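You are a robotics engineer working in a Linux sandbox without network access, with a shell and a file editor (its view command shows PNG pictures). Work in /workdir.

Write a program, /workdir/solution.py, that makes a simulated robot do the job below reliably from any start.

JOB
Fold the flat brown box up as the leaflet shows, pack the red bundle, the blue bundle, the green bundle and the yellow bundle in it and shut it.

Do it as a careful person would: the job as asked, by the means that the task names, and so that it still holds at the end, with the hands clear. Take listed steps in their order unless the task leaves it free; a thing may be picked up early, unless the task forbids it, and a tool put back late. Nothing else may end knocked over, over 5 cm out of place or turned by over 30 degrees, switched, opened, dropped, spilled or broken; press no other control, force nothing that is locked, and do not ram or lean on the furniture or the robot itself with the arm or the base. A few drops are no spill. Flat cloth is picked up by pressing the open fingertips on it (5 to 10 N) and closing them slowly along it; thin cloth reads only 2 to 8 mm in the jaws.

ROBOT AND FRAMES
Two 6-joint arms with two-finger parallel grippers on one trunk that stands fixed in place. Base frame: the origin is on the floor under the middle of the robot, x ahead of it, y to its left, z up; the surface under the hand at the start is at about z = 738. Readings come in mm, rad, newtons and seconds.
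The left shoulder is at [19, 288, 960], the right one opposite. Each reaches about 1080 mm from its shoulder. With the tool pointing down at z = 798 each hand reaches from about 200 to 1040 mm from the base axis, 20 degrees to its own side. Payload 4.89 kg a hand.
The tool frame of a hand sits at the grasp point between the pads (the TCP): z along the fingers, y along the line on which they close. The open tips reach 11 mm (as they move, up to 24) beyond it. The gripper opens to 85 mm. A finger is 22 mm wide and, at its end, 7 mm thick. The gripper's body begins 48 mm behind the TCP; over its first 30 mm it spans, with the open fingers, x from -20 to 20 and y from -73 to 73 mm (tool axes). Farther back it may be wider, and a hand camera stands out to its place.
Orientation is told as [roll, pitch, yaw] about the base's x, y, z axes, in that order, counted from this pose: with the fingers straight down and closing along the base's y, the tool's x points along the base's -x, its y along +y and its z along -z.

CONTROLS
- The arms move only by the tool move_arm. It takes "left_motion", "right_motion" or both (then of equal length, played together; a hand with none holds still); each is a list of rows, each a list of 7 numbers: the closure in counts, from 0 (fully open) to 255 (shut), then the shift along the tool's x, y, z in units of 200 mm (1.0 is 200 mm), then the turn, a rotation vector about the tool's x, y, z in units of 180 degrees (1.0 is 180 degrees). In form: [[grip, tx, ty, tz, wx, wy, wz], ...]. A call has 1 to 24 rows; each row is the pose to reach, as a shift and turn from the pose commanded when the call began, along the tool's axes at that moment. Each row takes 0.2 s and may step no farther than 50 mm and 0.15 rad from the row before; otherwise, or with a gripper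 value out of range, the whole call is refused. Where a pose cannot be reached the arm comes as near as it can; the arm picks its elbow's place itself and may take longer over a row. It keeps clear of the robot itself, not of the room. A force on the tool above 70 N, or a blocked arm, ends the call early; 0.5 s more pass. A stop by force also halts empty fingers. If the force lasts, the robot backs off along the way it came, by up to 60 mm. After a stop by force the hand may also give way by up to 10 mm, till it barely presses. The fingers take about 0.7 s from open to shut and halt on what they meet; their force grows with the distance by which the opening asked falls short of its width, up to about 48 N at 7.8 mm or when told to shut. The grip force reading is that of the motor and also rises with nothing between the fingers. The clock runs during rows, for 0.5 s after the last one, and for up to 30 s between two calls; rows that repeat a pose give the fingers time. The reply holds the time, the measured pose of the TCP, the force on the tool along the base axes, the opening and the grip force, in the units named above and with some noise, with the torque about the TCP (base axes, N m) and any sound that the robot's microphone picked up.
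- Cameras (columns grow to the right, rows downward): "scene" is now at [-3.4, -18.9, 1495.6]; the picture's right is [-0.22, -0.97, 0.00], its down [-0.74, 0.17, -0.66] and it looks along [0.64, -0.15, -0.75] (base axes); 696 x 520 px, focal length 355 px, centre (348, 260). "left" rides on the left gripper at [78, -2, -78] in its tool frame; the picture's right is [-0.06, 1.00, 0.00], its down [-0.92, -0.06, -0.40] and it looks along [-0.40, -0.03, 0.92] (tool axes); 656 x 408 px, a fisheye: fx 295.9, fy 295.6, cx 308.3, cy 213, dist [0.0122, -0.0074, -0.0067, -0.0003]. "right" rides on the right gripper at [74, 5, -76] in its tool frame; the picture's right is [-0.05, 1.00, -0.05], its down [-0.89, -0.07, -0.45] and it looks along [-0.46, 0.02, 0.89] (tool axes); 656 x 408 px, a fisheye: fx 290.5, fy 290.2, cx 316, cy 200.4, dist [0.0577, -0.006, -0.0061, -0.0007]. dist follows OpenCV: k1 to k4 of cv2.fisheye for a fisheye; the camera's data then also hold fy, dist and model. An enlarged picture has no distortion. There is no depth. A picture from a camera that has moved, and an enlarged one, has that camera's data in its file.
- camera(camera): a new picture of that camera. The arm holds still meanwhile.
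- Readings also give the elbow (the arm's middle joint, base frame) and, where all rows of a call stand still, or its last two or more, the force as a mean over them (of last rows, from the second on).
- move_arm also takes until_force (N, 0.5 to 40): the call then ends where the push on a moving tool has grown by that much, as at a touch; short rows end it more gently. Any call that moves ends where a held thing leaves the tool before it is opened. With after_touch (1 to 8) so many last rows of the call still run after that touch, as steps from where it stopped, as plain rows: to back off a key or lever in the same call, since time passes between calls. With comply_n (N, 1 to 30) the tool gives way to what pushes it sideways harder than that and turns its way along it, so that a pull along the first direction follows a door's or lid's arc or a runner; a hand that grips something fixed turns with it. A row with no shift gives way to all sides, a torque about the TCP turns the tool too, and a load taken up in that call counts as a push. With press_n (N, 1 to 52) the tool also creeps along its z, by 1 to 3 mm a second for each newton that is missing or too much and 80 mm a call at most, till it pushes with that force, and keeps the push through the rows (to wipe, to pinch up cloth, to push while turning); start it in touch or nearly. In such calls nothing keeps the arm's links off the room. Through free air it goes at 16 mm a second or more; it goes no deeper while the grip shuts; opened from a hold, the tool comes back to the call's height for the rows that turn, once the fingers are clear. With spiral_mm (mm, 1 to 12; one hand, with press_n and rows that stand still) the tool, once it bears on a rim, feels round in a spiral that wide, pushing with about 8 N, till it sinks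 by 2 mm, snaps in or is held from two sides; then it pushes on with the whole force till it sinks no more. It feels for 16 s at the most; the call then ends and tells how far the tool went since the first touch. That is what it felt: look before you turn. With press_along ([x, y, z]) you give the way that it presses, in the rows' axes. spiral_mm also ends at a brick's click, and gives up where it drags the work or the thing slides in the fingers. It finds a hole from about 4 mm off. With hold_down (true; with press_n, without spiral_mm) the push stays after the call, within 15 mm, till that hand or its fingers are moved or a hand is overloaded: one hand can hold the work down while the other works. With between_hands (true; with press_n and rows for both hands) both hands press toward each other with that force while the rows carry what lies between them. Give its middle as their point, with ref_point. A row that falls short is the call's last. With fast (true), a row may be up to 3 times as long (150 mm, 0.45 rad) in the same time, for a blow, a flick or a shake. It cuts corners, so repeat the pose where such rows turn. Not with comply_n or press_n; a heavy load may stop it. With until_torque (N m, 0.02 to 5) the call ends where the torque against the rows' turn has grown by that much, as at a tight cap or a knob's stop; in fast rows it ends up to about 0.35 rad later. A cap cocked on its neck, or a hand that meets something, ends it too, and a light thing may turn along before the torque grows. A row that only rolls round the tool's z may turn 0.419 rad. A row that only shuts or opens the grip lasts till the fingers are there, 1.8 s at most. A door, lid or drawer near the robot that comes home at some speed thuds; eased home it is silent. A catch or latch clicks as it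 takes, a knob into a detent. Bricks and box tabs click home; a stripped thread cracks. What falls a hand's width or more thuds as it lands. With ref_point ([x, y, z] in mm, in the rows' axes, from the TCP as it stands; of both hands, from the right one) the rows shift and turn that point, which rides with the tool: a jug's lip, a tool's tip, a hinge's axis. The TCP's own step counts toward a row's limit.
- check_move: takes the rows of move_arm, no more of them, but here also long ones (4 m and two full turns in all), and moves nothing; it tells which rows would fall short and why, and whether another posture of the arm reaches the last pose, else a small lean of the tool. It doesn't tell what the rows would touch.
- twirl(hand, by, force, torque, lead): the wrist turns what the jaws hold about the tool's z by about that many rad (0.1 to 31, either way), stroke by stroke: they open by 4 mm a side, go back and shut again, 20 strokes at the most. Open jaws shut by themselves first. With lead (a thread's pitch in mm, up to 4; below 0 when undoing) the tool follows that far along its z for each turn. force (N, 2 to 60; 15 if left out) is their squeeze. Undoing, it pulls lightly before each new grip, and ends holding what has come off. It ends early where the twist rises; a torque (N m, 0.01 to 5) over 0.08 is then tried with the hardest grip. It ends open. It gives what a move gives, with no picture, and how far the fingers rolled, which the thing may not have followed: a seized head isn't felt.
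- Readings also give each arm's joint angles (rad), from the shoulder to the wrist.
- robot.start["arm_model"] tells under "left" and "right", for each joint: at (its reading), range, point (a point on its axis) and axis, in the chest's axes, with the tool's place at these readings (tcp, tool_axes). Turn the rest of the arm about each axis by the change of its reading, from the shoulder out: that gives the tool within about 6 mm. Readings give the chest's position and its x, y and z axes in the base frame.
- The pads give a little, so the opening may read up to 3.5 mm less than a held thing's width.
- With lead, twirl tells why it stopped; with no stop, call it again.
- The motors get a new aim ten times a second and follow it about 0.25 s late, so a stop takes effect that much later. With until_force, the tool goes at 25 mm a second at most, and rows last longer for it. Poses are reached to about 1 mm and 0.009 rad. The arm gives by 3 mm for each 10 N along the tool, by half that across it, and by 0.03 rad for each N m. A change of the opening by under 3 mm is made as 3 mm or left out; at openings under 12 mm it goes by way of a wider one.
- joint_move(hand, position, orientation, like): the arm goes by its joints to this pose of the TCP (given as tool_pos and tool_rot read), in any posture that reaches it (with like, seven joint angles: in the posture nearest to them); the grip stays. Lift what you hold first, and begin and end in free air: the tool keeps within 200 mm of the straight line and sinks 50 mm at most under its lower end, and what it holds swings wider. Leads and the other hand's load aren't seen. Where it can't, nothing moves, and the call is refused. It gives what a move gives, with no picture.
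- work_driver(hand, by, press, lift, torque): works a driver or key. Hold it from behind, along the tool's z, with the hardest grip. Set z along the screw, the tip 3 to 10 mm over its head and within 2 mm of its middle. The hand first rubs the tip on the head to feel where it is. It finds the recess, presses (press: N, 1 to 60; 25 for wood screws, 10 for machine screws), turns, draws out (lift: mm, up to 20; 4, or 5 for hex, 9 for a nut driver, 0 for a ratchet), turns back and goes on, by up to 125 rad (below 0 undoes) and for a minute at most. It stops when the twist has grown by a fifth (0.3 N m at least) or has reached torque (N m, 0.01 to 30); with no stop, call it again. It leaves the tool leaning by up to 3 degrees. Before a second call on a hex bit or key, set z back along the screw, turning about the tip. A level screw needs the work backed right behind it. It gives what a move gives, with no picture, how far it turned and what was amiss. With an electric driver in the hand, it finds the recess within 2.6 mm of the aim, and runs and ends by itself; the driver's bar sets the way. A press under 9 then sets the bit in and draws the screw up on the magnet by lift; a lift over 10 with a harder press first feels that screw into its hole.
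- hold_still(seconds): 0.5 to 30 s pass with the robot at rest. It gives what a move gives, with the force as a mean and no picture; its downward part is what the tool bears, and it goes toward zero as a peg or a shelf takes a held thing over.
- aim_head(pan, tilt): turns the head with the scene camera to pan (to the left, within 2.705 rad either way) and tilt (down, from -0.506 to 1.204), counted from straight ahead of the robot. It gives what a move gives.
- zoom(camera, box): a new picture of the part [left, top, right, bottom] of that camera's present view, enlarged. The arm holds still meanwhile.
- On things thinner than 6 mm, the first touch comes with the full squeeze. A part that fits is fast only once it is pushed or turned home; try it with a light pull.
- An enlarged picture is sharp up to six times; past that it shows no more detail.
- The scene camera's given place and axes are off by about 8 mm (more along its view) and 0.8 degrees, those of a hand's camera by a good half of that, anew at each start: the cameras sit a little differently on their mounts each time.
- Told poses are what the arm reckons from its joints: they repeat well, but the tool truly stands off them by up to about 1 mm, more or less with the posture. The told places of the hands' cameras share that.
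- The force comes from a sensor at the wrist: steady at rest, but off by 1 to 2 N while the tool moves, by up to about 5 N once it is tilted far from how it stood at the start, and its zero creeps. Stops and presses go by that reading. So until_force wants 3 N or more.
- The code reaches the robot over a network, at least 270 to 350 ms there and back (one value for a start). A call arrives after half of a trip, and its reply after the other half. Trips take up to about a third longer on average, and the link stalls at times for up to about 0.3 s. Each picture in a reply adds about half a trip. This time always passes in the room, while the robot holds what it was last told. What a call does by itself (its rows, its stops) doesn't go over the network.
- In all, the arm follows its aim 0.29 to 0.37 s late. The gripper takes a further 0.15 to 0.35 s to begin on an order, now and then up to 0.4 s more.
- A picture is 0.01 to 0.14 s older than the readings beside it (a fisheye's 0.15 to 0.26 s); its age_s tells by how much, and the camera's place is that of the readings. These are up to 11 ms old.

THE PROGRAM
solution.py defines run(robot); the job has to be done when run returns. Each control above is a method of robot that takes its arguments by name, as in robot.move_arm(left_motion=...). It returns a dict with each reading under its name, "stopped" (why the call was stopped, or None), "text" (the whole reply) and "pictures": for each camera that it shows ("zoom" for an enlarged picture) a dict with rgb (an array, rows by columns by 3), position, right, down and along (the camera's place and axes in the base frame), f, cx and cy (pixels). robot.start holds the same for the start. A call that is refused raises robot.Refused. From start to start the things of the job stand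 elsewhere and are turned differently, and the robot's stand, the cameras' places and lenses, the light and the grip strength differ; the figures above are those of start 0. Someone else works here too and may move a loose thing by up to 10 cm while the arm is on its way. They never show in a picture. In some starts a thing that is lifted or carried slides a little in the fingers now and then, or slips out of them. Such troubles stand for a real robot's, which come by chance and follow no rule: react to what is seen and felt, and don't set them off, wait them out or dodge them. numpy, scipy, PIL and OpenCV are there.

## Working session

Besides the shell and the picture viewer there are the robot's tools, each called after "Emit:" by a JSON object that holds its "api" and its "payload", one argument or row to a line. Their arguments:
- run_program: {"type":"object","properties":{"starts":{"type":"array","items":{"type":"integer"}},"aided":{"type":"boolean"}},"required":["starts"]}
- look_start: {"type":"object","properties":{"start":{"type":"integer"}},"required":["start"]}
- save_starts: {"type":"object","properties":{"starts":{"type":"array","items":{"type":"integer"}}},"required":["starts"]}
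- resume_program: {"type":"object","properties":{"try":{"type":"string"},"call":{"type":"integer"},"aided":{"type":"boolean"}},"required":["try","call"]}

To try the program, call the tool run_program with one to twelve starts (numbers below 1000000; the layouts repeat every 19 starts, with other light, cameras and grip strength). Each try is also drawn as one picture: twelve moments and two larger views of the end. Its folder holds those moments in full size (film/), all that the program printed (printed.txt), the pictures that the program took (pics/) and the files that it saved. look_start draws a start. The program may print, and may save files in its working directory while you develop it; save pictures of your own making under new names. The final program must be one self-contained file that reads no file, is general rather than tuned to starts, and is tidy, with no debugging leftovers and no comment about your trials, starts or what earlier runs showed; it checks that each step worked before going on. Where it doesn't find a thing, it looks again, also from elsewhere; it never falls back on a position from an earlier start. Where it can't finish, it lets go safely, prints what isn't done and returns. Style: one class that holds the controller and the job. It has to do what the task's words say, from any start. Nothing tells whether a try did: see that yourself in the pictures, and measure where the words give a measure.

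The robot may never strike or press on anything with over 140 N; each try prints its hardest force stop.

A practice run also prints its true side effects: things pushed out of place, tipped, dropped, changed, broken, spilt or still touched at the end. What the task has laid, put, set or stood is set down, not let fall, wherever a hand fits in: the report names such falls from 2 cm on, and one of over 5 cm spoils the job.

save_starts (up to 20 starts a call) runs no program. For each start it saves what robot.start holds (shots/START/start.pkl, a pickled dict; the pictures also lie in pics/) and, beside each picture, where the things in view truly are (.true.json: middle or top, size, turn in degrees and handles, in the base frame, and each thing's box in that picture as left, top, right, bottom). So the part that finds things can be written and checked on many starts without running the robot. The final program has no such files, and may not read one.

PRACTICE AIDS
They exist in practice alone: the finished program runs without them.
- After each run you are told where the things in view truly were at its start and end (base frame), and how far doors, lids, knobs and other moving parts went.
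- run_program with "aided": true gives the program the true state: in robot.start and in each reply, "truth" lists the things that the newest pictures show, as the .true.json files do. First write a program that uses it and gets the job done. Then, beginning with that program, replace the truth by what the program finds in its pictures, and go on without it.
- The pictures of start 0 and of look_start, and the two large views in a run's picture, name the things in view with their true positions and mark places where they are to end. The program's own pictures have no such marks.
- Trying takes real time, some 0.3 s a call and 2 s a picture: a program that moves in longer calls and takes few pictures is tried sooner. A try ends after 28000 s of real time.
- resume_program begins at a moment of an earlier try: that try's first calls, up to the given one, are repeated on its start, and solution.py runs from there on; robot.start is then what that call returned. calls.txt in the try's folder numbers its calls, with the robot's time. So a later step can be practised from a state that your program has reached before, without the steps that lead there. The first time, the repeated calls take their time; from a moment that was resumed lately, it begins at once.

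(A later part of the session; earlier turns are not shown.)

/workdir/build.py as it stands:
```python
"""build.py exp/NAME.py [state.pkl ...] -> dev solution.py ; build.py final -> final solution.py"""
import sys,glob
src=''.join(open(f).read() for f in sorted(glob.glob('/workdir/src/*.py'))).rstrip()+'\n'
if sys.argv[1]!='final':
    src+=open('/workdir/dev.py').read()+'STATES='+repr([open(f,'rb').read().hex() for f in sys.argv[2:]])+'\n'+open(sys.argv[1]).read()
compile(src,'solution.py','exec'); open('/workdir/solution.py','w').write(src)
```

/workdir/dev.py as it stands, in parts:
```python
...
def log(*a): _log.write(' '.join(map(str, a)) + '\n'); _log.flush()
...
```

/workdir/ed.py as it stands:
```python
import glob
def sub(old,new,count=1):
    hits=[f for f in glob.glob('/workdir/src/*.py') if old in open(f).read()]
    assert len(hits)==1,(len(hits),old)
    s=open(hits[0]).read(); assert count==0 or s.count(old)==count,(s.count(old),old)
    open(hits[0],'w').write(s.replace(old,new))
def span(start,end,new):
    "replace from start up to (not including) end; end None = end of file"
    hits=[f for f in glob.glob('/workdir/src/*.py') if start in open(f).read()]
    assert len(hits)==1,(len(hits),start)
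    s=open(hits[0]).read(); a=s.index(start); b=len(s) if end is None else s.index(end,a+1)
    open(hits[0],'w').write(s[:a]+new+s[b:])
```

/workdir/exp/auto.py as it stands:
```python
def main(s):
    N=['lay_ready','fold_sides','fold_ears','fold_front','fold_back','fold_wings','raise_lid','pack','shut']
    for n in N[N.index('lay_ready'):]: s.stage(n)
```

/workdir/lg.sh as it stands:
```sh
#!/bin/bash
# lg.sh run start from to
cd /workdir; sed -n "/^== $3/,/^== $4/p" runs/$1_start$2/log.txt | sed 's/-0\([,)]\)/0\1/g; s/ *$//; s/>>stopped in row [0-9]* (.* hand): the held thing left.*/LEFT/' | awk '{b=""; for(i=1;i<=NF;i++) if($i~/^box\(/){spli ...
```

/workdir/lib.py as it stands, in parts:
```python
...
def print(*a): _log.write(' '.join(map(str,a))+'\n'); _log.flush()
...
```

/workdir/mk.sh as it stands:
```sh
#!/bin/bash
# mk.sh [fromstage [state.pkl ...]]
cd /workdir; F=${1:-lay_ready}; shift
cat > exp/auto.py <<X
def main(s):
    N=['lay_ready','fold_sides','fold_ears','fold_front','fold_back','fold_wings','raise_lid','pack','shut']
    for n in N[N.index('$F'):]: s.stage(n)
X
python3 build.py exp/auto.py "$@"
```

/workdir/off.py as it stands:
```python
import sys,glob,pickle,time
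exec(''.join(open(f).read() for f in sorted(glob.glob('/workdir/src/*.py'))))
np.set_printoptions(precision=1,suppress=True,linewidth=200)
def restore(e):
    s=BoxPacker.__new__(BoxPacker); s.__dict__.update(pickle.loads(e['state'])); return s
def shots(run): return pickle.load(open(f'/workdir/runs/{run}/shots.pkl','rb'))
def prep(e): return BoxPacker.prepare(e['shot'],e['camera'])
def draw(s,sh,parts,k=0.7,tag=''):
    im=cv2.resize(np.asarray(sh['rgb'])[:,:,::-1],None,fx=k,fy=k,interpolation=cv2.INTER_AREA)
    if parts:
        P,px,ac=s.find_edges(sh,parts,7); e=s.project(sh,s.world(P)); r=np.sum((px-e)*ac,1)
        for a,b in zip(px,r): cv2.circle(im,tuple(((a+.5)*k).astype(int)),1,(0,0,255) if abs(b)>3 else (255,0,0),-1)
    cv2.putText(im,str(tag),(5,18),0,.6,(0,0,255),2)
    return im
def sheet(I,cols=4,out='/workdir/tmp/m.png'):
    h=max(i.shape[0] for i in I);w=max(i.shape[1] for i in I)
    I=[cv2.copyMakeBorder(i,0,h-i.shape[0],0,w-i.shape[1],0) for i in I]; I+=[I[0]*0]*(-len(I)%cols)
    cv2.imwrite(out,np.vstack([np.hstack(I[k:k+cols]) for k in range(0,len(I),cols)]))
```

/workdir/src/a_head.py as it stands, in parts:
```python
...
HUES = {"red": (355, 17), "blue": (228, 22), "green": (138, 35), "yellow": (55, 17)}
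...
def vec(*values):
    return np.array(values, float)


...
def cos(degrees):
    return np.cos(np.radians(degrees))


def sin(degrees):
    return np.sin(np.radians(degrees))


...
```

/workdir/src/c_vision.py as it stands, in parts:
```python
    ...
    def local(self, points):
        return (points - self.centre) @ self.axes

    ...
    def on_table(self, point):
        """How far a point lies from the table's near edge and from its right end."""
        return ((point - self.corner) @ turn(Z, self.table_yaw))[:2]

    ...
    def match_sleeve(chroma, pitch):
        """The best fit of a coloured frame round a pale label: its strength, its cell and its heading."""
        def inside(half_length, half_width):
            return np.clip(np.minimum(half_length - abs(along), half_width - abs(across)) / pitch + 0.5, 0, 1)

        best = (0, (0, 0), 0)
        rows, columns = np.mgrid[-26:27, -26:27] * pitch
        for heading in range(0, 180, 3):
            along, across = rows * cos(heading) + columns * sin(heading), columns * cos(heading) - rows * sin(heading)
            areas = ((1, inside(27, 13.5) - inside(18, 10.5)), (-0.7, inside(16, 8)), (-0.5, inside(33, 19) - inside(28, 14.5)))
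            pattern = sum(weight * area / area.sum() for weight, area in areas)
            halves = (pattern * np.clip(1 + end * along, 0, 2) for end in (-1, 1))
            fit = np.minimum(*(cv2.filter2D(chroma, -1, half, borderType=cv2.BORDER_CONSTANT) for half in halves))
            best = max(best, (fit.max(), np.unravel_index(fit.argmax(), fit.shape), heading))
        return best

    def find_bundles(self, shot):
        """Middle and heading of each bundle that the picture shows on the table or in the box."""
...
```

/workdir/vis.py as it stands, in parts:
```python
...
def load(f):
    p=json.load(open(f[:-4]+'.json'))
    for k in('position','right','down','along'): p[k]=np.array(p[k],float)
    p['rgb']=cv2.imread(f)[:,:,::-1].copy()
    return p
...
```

```bash
cd /workdir && nproc && cat > tmp/bc.py <<'EOF'
from off import *
from multiprocessing import Pool
cv2.setNumThreads(1)
def one(d):
    out=[]
    S=shots(d[5:]); L=open(d+'/log.txt').read(); m=re.search(r'== pack call (\d+)',L); n0=int(m[1]) if m else 1e9
    for i,e in enumerate(S):
        if not ((e['camera']=='scene' and i==1) or (e['camera']=='right' and e['n']>n0)): continue
        s=restore(e); sh=prep(e)
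        if s.corner is None: continue
        C=[]
        def ms(ch,pitch): C.append(ch); return 1,(0,0),0
        s.match_sleeve=ms; f=s.find_bundles(sh)
        for c,ch in zip(HUES,C):
            t=e['T'].get(c+' bundle')
            if not t: continue
            p=vec(*t['centre']); tip=s.goal['right'][0]
            kind='scene' if e['camera']=='scene' else 'held' if p[2]-s.centre[2]>30 else ('box' if np.linalg.norm(s.local(tip)[:2])<20 else 'far') if np.linalg.norm(s.local(p)[:2])<90 else 'over' if np.linalg.norm((p-tip)[:2])<45 else 'far'
            if kind=='held': continue
            if d.endswith('060_start49') and c=='red' and e['n']>212: kind='plain'
            out.append(dict(kind=kind,run=d[5:],n=e['n'],c=c,ch=ch.astype(np.float16),cell=(s.on_table(p)-s.on_table(f[c][0]))/1.5,h=t['yaw']-s.table_yaw))
    return out
R=sum(Pool(8).map(one,[d for d in glob.glob('runs/0[5-9]*_start*') if int(d[5:8])>=59 and glob.glob(d+'/shots.pkl')]),[])
pickle.dump(R,open('tmp/bc.pkl','wb')); print(len(R),[(r['n'],r['ch'].shape) for r in R if r['kind']=='plain'])
EOF
time ./py tmp/bc.py; ./lg.sh 060 49 pack END 150 | head -60
```

```text
2
671 [(214, (86, 134)), (218, (1, 1)), (220, (137, 144)), (222, (126, 132)), (224, (137, 144)), (226, (138, 145)), (228, (137, 144))]
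== pack call 201 t 548.9
202 r(0,1,110)F(0,0,0)w85 box(-4.7,-4.2,-0.1)-2.7
fit ['r'] [99] box(-0.7,0.9,-0.1)-0.1
204 r(245,-542,113)F(0,0,0)w44 
bundles r(1,1)+1 g(0,-1)-3 y(1,-1)+0
206 r(246,-541,59)F(0,0,0)w44 
bundles r(1,1)+1 y(1,-1)+0
208 r(247,-541,51)F(0,0,0)w44 
209 r(247,-541,7)F(0,0,0)w44 
210 r(247,-541,8)F(0,1,0)w27 
211 r(247,-541,44)F(0,0,-1)w27 red(247,-541,50) 
212 r(168,-386,43)F(0,0,0)w19 red(193,-493,14)  LEFT
213 r(54,-120,75)F(-1,0,0)w19 
fit ['r'] [71] box(-0.7,0.2,-0.1)+0.1
215 r(55,5,65)F(1,0,0)w19 
216 r(55,4,65)F(1,-1,0)w26 
217 r(1,0,109)F(1,0,-1)w85 
fit ['r'] [101] box(-0.8,0.9,-0.1)-0.0
bundles
219 r(60,-220,230)F(0,0,-1)w85 
bundles b(0,1)+0 g(2,-2)+0 y(2,1)-3
221 r(29,-20,230)F(0,0,0)w85 
bundles b(0,1)+0 g(3,-2)+6 y(3,-1)+3
223 r(169,-331,230)F(0,1,-1)w85 
bundles b(0,1)+0 g(1,-1)+0 y(1,-1)+3
225 r(0,-339,230)F(0,1,-1)w85 
bundles b(1,2)+0 g(1,-1)+0 y(2,0)+0
227 r(149,-120,230)F(0,0,0)w85 
bundles b(2,0)-3 g(2,-2)+0 y(2,-2)+3
EXC y'):]: s.stage(n)
~~~~~~~^^^
File "solution.py", line 968, in stage
r = getattr(s, name)(*a)
File "solution.py", line 829, in pack
if self.pick(colour):
~~~~~~~~~^^^^^^^^
File "solution.py", line 771, in pick
self.seek_bundle(colour)
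~~~~~~~~~~~~~~~~^^^^^^^^
File "solution.py", line 766, in seek_bundle
raise self.Failed(f"the {colour} bundle is not to be seen")
<run_path>.BoxPacker.Failed: the red bundle is not to be seen

END call 228 t 600.1 {'fs': 88, 'fbe': 84, 'ffe': 90, 'ns': 89, 'nbe': 84, 'nfe': 90, 'iw': 95, 'top': 84, 'fw': 90, 'flap': 59, 'lid': 8, 'bw': 39, '
real	0m5.022s
user	0m7.329s
sys	0m1.697s
```

```bash
cd /workdir && cat > tmp/bd.py <<'EOF'
from off import *
from multiprocessing import Pool
cv2.setNumThreads(1)
R=pickle.load(open('tmp/bc.pkl','rb')); pitch=1.5
V={'old':[(1,-0.7,-0.5)],'mid':[(1,-0.3,-0.8)],'mid2':[(1,-0.35,-0.65)],'none':[(1,0,-1)],'plain':[(0.6,0.4,-1)]}
def one(r):
    ch=r['ch'].astype(np.float32); best={k:(0,(0,0),0) for k in V}
    rows, columns = np.mgrid[-26:27, -26:27] * pitch
    for heading in range(0,180,6):
        along, across = rows * cos(heading) + columns * sin(heading), columns * cos(heading) - rows * sin(heading)
        inside=lambda l,w: np.clip(np.minimum(l - abs(along), w - abs(across)) / pitch + 0.5, 0, 1)
        A=[inside(27,13.5)-inside(18,10.5),inside(16,8),inside(33,19)-inside(28,14.5)]
        F=[[cv2.filter2D(ch,-1,a/a.sum()*np.clip(1+e*along,0,2),borderType=cv2.BORDER_CONSTANT) for a in A] for e in (-1,1)]
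        for k,W in V.items():
            for w in W:
                fit=np.minimum(*[sum(a*b for a,b in zip(w,f)) for f in F])
                best[k]=max(best[k],(fit.max(),np.unravel_index(fit.argmax(),fit.shape),heading))
    return {k:(b[0],1.5*np.linalg.norm(np.array(b[1])-r['cell']),abs((b[2]-r['h'])%180-90)) for k,b in best.items()}
O=Pool(2).map(one,R,8); pickle.dump(O,open('tmp/bd.pkl','wb'))
for k in V:
    print(k)
    for kind,lim in (('scene',30),('over',6),('box',6),('far',25),('plain',10)):
        o=[x[k] for x,r in zip(O,R) if r['kind']==kind]
        good=[x for x in o if x[1]<=lim*1.3 and x[2]<20]; bad=[x for x in o if x not in good]
        print('  ',kind,len(good),'/',len(o),'p90',np.percentile(np.array(good)[:,1:],90,axis=0) if good else '','good',sorted(round(100*x[0]) for x in good)[:8],'bad',sorted((round(100*x[0]) for x in bad),reverse=True)[:10])
EOF
time ./py tmp/bd.py
```

```text
old
   scene 64 / 64 p90 [18.6  3.4] good [20, 21, 23, 23, 24, 26, 27, 27] bad []
   over 75 / 75 p90 [2.  3.7] good [23, 24, 24, 25, 25, 25, 25, 26] bad []
   box 73 / 73 p90 [2.3 3.4] good [25, 26, 28, 28, 28, 28, 29, 29] bad []
   far 193 / 452 p90 [6.3 5.7] good [2, 2, 3, 3, 3, 3, 3, 4] bad [23, 22, 22, 16, 11, 10, 9, 9, 7, 7]
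   plain 0 / 7 p90  good [] bad [8, 7, 7, 5, 3, 3, 0]
mid
   scene 64 / 64 p90 [18.2  4.4] good [19, 19, 20, 20, 21, 21, 22, 22] bad []
   over 75 / 75 p90 [2.4 3.7] good [23, 25, 25, 25, 25, 25, 25, 27] bad []
   box 73 / 73 p90 [2.1 3.4] good [24, 24, 24, 25, 25, 26, 26, 26] bad []
   far 194 / 452 p90 [8.4 5.7] good [2, 2, 3, 3, 3, 3, 3, 3] bad [22, 22, 18, 13, 13, 13, 13, 13, 12, 11]
   plain 0 / 7 p90  good [] bad [23, 22, 21, 20, 10, 3, 0]
mid2
   scene 64 / 64 p90 [18.6  4. ] good [20, 21, 22, 23, 23, 23, 24, 24] bad []
   over 75 / 75 p90 [2.4 3.7] good [23, 25, 25, 25, 25, 25, 25, 27] bad []
   box 73 / 73 p90 [2.2 3.4] good [25, 26, 27, 27, 27, 27, 27, 28] bad []
   far 194 / 452 p90 [7.8 5.7] good [2, 2, 3, 3, 3, 3, 3, 3] bad [24, 21, 19, 16, 14, 13, 13, 13, 12, 11]
   plain 0 / 7 p90  good [] bad [22, 21, 20, 19, 10, 3, 0]
none
   scene 64 / 64 p90 [19.  9.] good [17, 18, 18, 19, 21, 21, 21, 21] bad []
   over 75 / 75 p90 [2.6 3.7] good [24, 25, 25, 25, 25, 25, 26, 26] bad []
   box 73 / 73 p90 [2.1 3.4] good [20, 21, 21, 21, 23, 24, 24, 25] bad []
   far 184 / 452 p90 [16.4  7.2] good [4, 4, 4, 4, 4, 4, 5, 5] bad [29, 28, 27, 26, 25, 24, 24, 23, 23, 21]
   plain 0 / 7 p90  good [] bad [36, 35, 34, 33, 18, 12, 0]
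plain
   scene 55 / 64 p90 [28.7  8.8] good [11, 13, 14, 15, 15, 16, 16, 16] bad [21, 19, 19, 18, 18, 17, 15, 15, 14]
   over 75 / 75 p90 [2.7 3.5] good [13, 14, 14, 15, 15, 15, 15, 15] bad []
   box 61 / 73 p90 [2.3 3.4] good [14, 14, 14, 15, 15, 15, 15, 16] bad [16, 16, 15, 15, 15, 14, 14, 14, 14, 14]
   far 106 / 452 p90 [24.9  9.1] good [0, 2, 3, 8, 11, 13, 13, 14] bad [34, 33, 30, 30, 30, 29, 29, 27, 27, 26]
   plain 0 / 7 p90  good [] bad [38, 37, 35, 35, 24, 24, 0]
real	0m54.068s
user	1m44.266s
sys	0m1.271s
```

```bash
cd /workdir && cat > tmp/x.py <<'EOF'
from off import *
R=pickle.load(open('tmp/bc.pkl','rb')); O=pickle.load(open('tmp/bd.pkl','rb'))
for r,o in zip(R,O):
    x=o['mid']
    if r['kind']=='plain' or (r['kind']=='far' and x[0]>0.125 and (x[1]>30 or x[2]>20)): print(r['kind'],r['run'],r['n'],r['c'],np.round(x,2)*(100,1,1))
S=shots('060_start49'); e=[e for e in S if e['n']==224][0]; print(e['T']['red bundle'],e['T']['blue bundle'])
EOF
./py tmp/x.py
```

```text
far 059_start48 208 yellow [13.  41.2 55.6]
plain 060_start49 214 red [10.   3.6 72.8]
plain 060_start49 218 red [  0.  310.1   5.2]
plain 060_start49 220 red [21.   2.1 78.8]
plain 060_start49 222 red [20.   3.6 78.8]
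plain 060_start49 224 red [23.   2.1 78.8]
plain 060_start49 226 red [ 3.  30.1 18.8]
plain 060_start49 228 red [22.   2.9 78.8]
far 059_start47 204 yellow [13.  39.3 16. ]
far 059_start47 239 yellow [13.  11.4 50. ]
far 060_start61 220 yellow [13.  32.4 50.2]
far 060_start55 194 yellow [18.  12.7 27.4]
far 060_start55 226 yellow [22.   8.4 21.4]
far 060_start55 244 yellow [22.   6.5 21.4]
far 059_start54 208 blue [13.  37.1 50.3]
{'name': 'red bundle', 'centre': [656.0, -671.0, 760.0], 'size': [27.0, 100.0, 25.0], 'yaw': 74.0, 'tilt': 90, 'foot_top_z': [746.0, 773.0]} {'name': 'blue bundle', 'centre': [574.0, -540.0, 759.0], 'size': [27.0, 100.0, 25.0], 'yaw': -161.0, 'tilt': 0, 'foot_top_z': [746.0, 772.0]}
```

```bash
cd /workdir && cat > tmp/e.py <<'EOF'
from ed import *
sub("areas = ((1, inside(27, 13.5) - inside(18, 10.5)), (-0.7, inside(16, 8)), (-0.5, inside(33, 19) - inside(28, 14.5)))",
"""areas = ((1, inside(27, 13.5) - inside(18, 10.5)), (-0.3, inside(16, 8)),
                     (-0.8, inside(33, 19) - inside(28, 14.5)))""")
sub("The best fit of a coloured frame round a pale label: its strength, its cell and its heading.","The best fit of a coloured sleeve, with or without its pale label: strength, cell and heading.")
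EOF
./py tmp/e.py; ./mk.sh; ./lg.sh 059 53 lay_ready fold_sides 130 | head -50; ./lg.sh 059 54 lay_ready fold_sides 150 | tail -12
```

```text
== lay_ready call 0 t 0.0
1 l(-111,330,400)F(1,0,1)w85 r(-110,-290,401)F(0,0,0)w85 box(29.0,-35.0,-3.0)+43.0
search 0.76 box(-1.4,8.5,-3.0)-2.0
fit ['s'] [261] box(0.3,1.9,-3.0)-0.8
bundles r(1,2)+1 b(0,4)+2 g(-1,6)+1 y(-5,2)+0
5 l(1,170,279)F(1,0,1)w0 
6 l(1,169,170)F(0,0,1)w0 
8 l(1,191,129)F(0,-1,2)w0 
10 l(0,-1,130)F(0,1,1)w0 
12 l(0,1,28)F(0,0,0)w0 
13 l(0,0,-1)F(0,0,2)w0  touch
14 l(0,330,220)F(0,0,1)w0 
15 r(1,-130,280)F(-1,0,0)w0 
16 r(0,-130,130)F(0,0,0)w0 
18 r(0,90,131)F(0,0,0)w0 
20 r(0,-20,100)F(-1,0,-1)w40 
search 0.47 box(10.4,5.8,0.8)-0.8
fit ['l', 'l', 'l', 'r', 'r', 'r'] [156, 223, 238, 268, 241, 159] box(0.0,-0.4,0.8)-0.1
22 l(131,140,14)F(0,0,1)w0 r(-111,-147,13)F(0,0,0)w0 
23 l(123,135,0)F(3,2,6)w0 r(-106,-142,1)F(-3,-2,5)w0 
24 l(123,135,3)F(-1,2,14)w0 r(-45,-163,1)F(4,-3,6)w0 box(42.1,4.0,0.8)+14.4
25 l(123,135,3)F(-1,1,13)w0 r(-103,-142,0)F(4,-3,7)w0 box(32.8,10.1,0.8)+10.1
26 l(126,138,100)F(0,0,0)w0 r(-109,-145,100)F(0,0,0)w0 
27 l(0,215,125)F(-1,1,1)w0 
fit ['l'] [24] box(34.1,7.9,0.8)+9.4
29 l(-60,359,404)F(1,0,1)w85 r(-62,-261,403)F(0,0,0)w85 
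search 0.76 box(-2.4,3.7,0.8)+0.4
fit ['s'] [259] box(-3.8,2.3,0.8)-0.6
bundles r(-3,2)+1 b(2,1)+0 g(-1,1)+0 y(-8,2)+0
33 l(0,169,281)F(0,1,0)w0 
34 l(0,169,170)F(1,0,1)w0 
36 l(0,189,131)F(-1,1,1)w0 
38 l(0,0,130)F(0,0,1)w0 
40 l(0,0,28)F(0,1,2)w0 
41 l(1,0,3)F(0,0,2)w0  touch
42 l(0,329,221)F(0,0,1)w0 
43 r(1,-130,280)F(0,0,0)w0 
44 r(1,-130,130)F(0,0,0)w0 
46 r(0,91,131)F(0,0,0)w0 
48 r(0,-21,100)F(0,0,0)w40 
search 0.48 box(12.8,9.3,0.8)-0.4
fit ['l', 'l', 'l', 'r', 'r', 'r'] [123, 215, 256, 259, 260, 122] box(0.4,-0.2,0.8)-0.0
50 l(131,141,14)F(1,1,1)w0 r(-111,-147,14)F(0,0,0)w0 
51 l(123,136,0)F(2,2,4)w0 r(-106,-142,0)F(-5,-3,10)w0 
52 l(123,136,0)F(2,3,5)w0 r(-102,-142,0)F(5,-1,7)w0 box(5.6,0.2,0.8)+0.7
53 l(126,137,100)F(0,1,1)w0 r(-108,-144,100)F(0,0,0)w0 
54 l(0,216,125)F(0,1,1)w0 
fit ['l'] [148] box(0.3,-0.3,0.8)-0.0
== fold_sides call 55 t 128.2
16 r(-1,-130,130)F(1,-1,1)w0 
18 r(0,90,130)F(1,-1,0)w0 
20 r(0,-20,100)F(1,0,2)w40 
search 0.47 box(-0.8,4.1,0.1)-0.4
fit ['l', 'l', 'l', 'r', 'r', 'r'] [233, 303, 356, 242, 301, 187] box(0.2,-0.3,0.1)-0.2
22 l(132,139,15)F(-1,0,0)w0 r(-110,-148,14)F(0,-1,0)w0 
23 l(122,136,0)F(2,1,5)w0 r(-105,-141,0)F(-1,-2,5)w0 
24 l(122,134,0)F(3,-3,6)w0 r(-105,-142,0)F(3,-2,5)w0 blue(208,-294,13) box(3.0,-1.2,0.1)+0.3
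25 l(126,137,101)F(-1,0,0)w0 r(-108,-144,100)F(0,0,0)w0 
26 l(0,215,125)F(0,0,0)w0 
fit ['l'] [150] box(0.5,-0.0,0.1)-0.1
== fold_sides call 27 t 62.6
```

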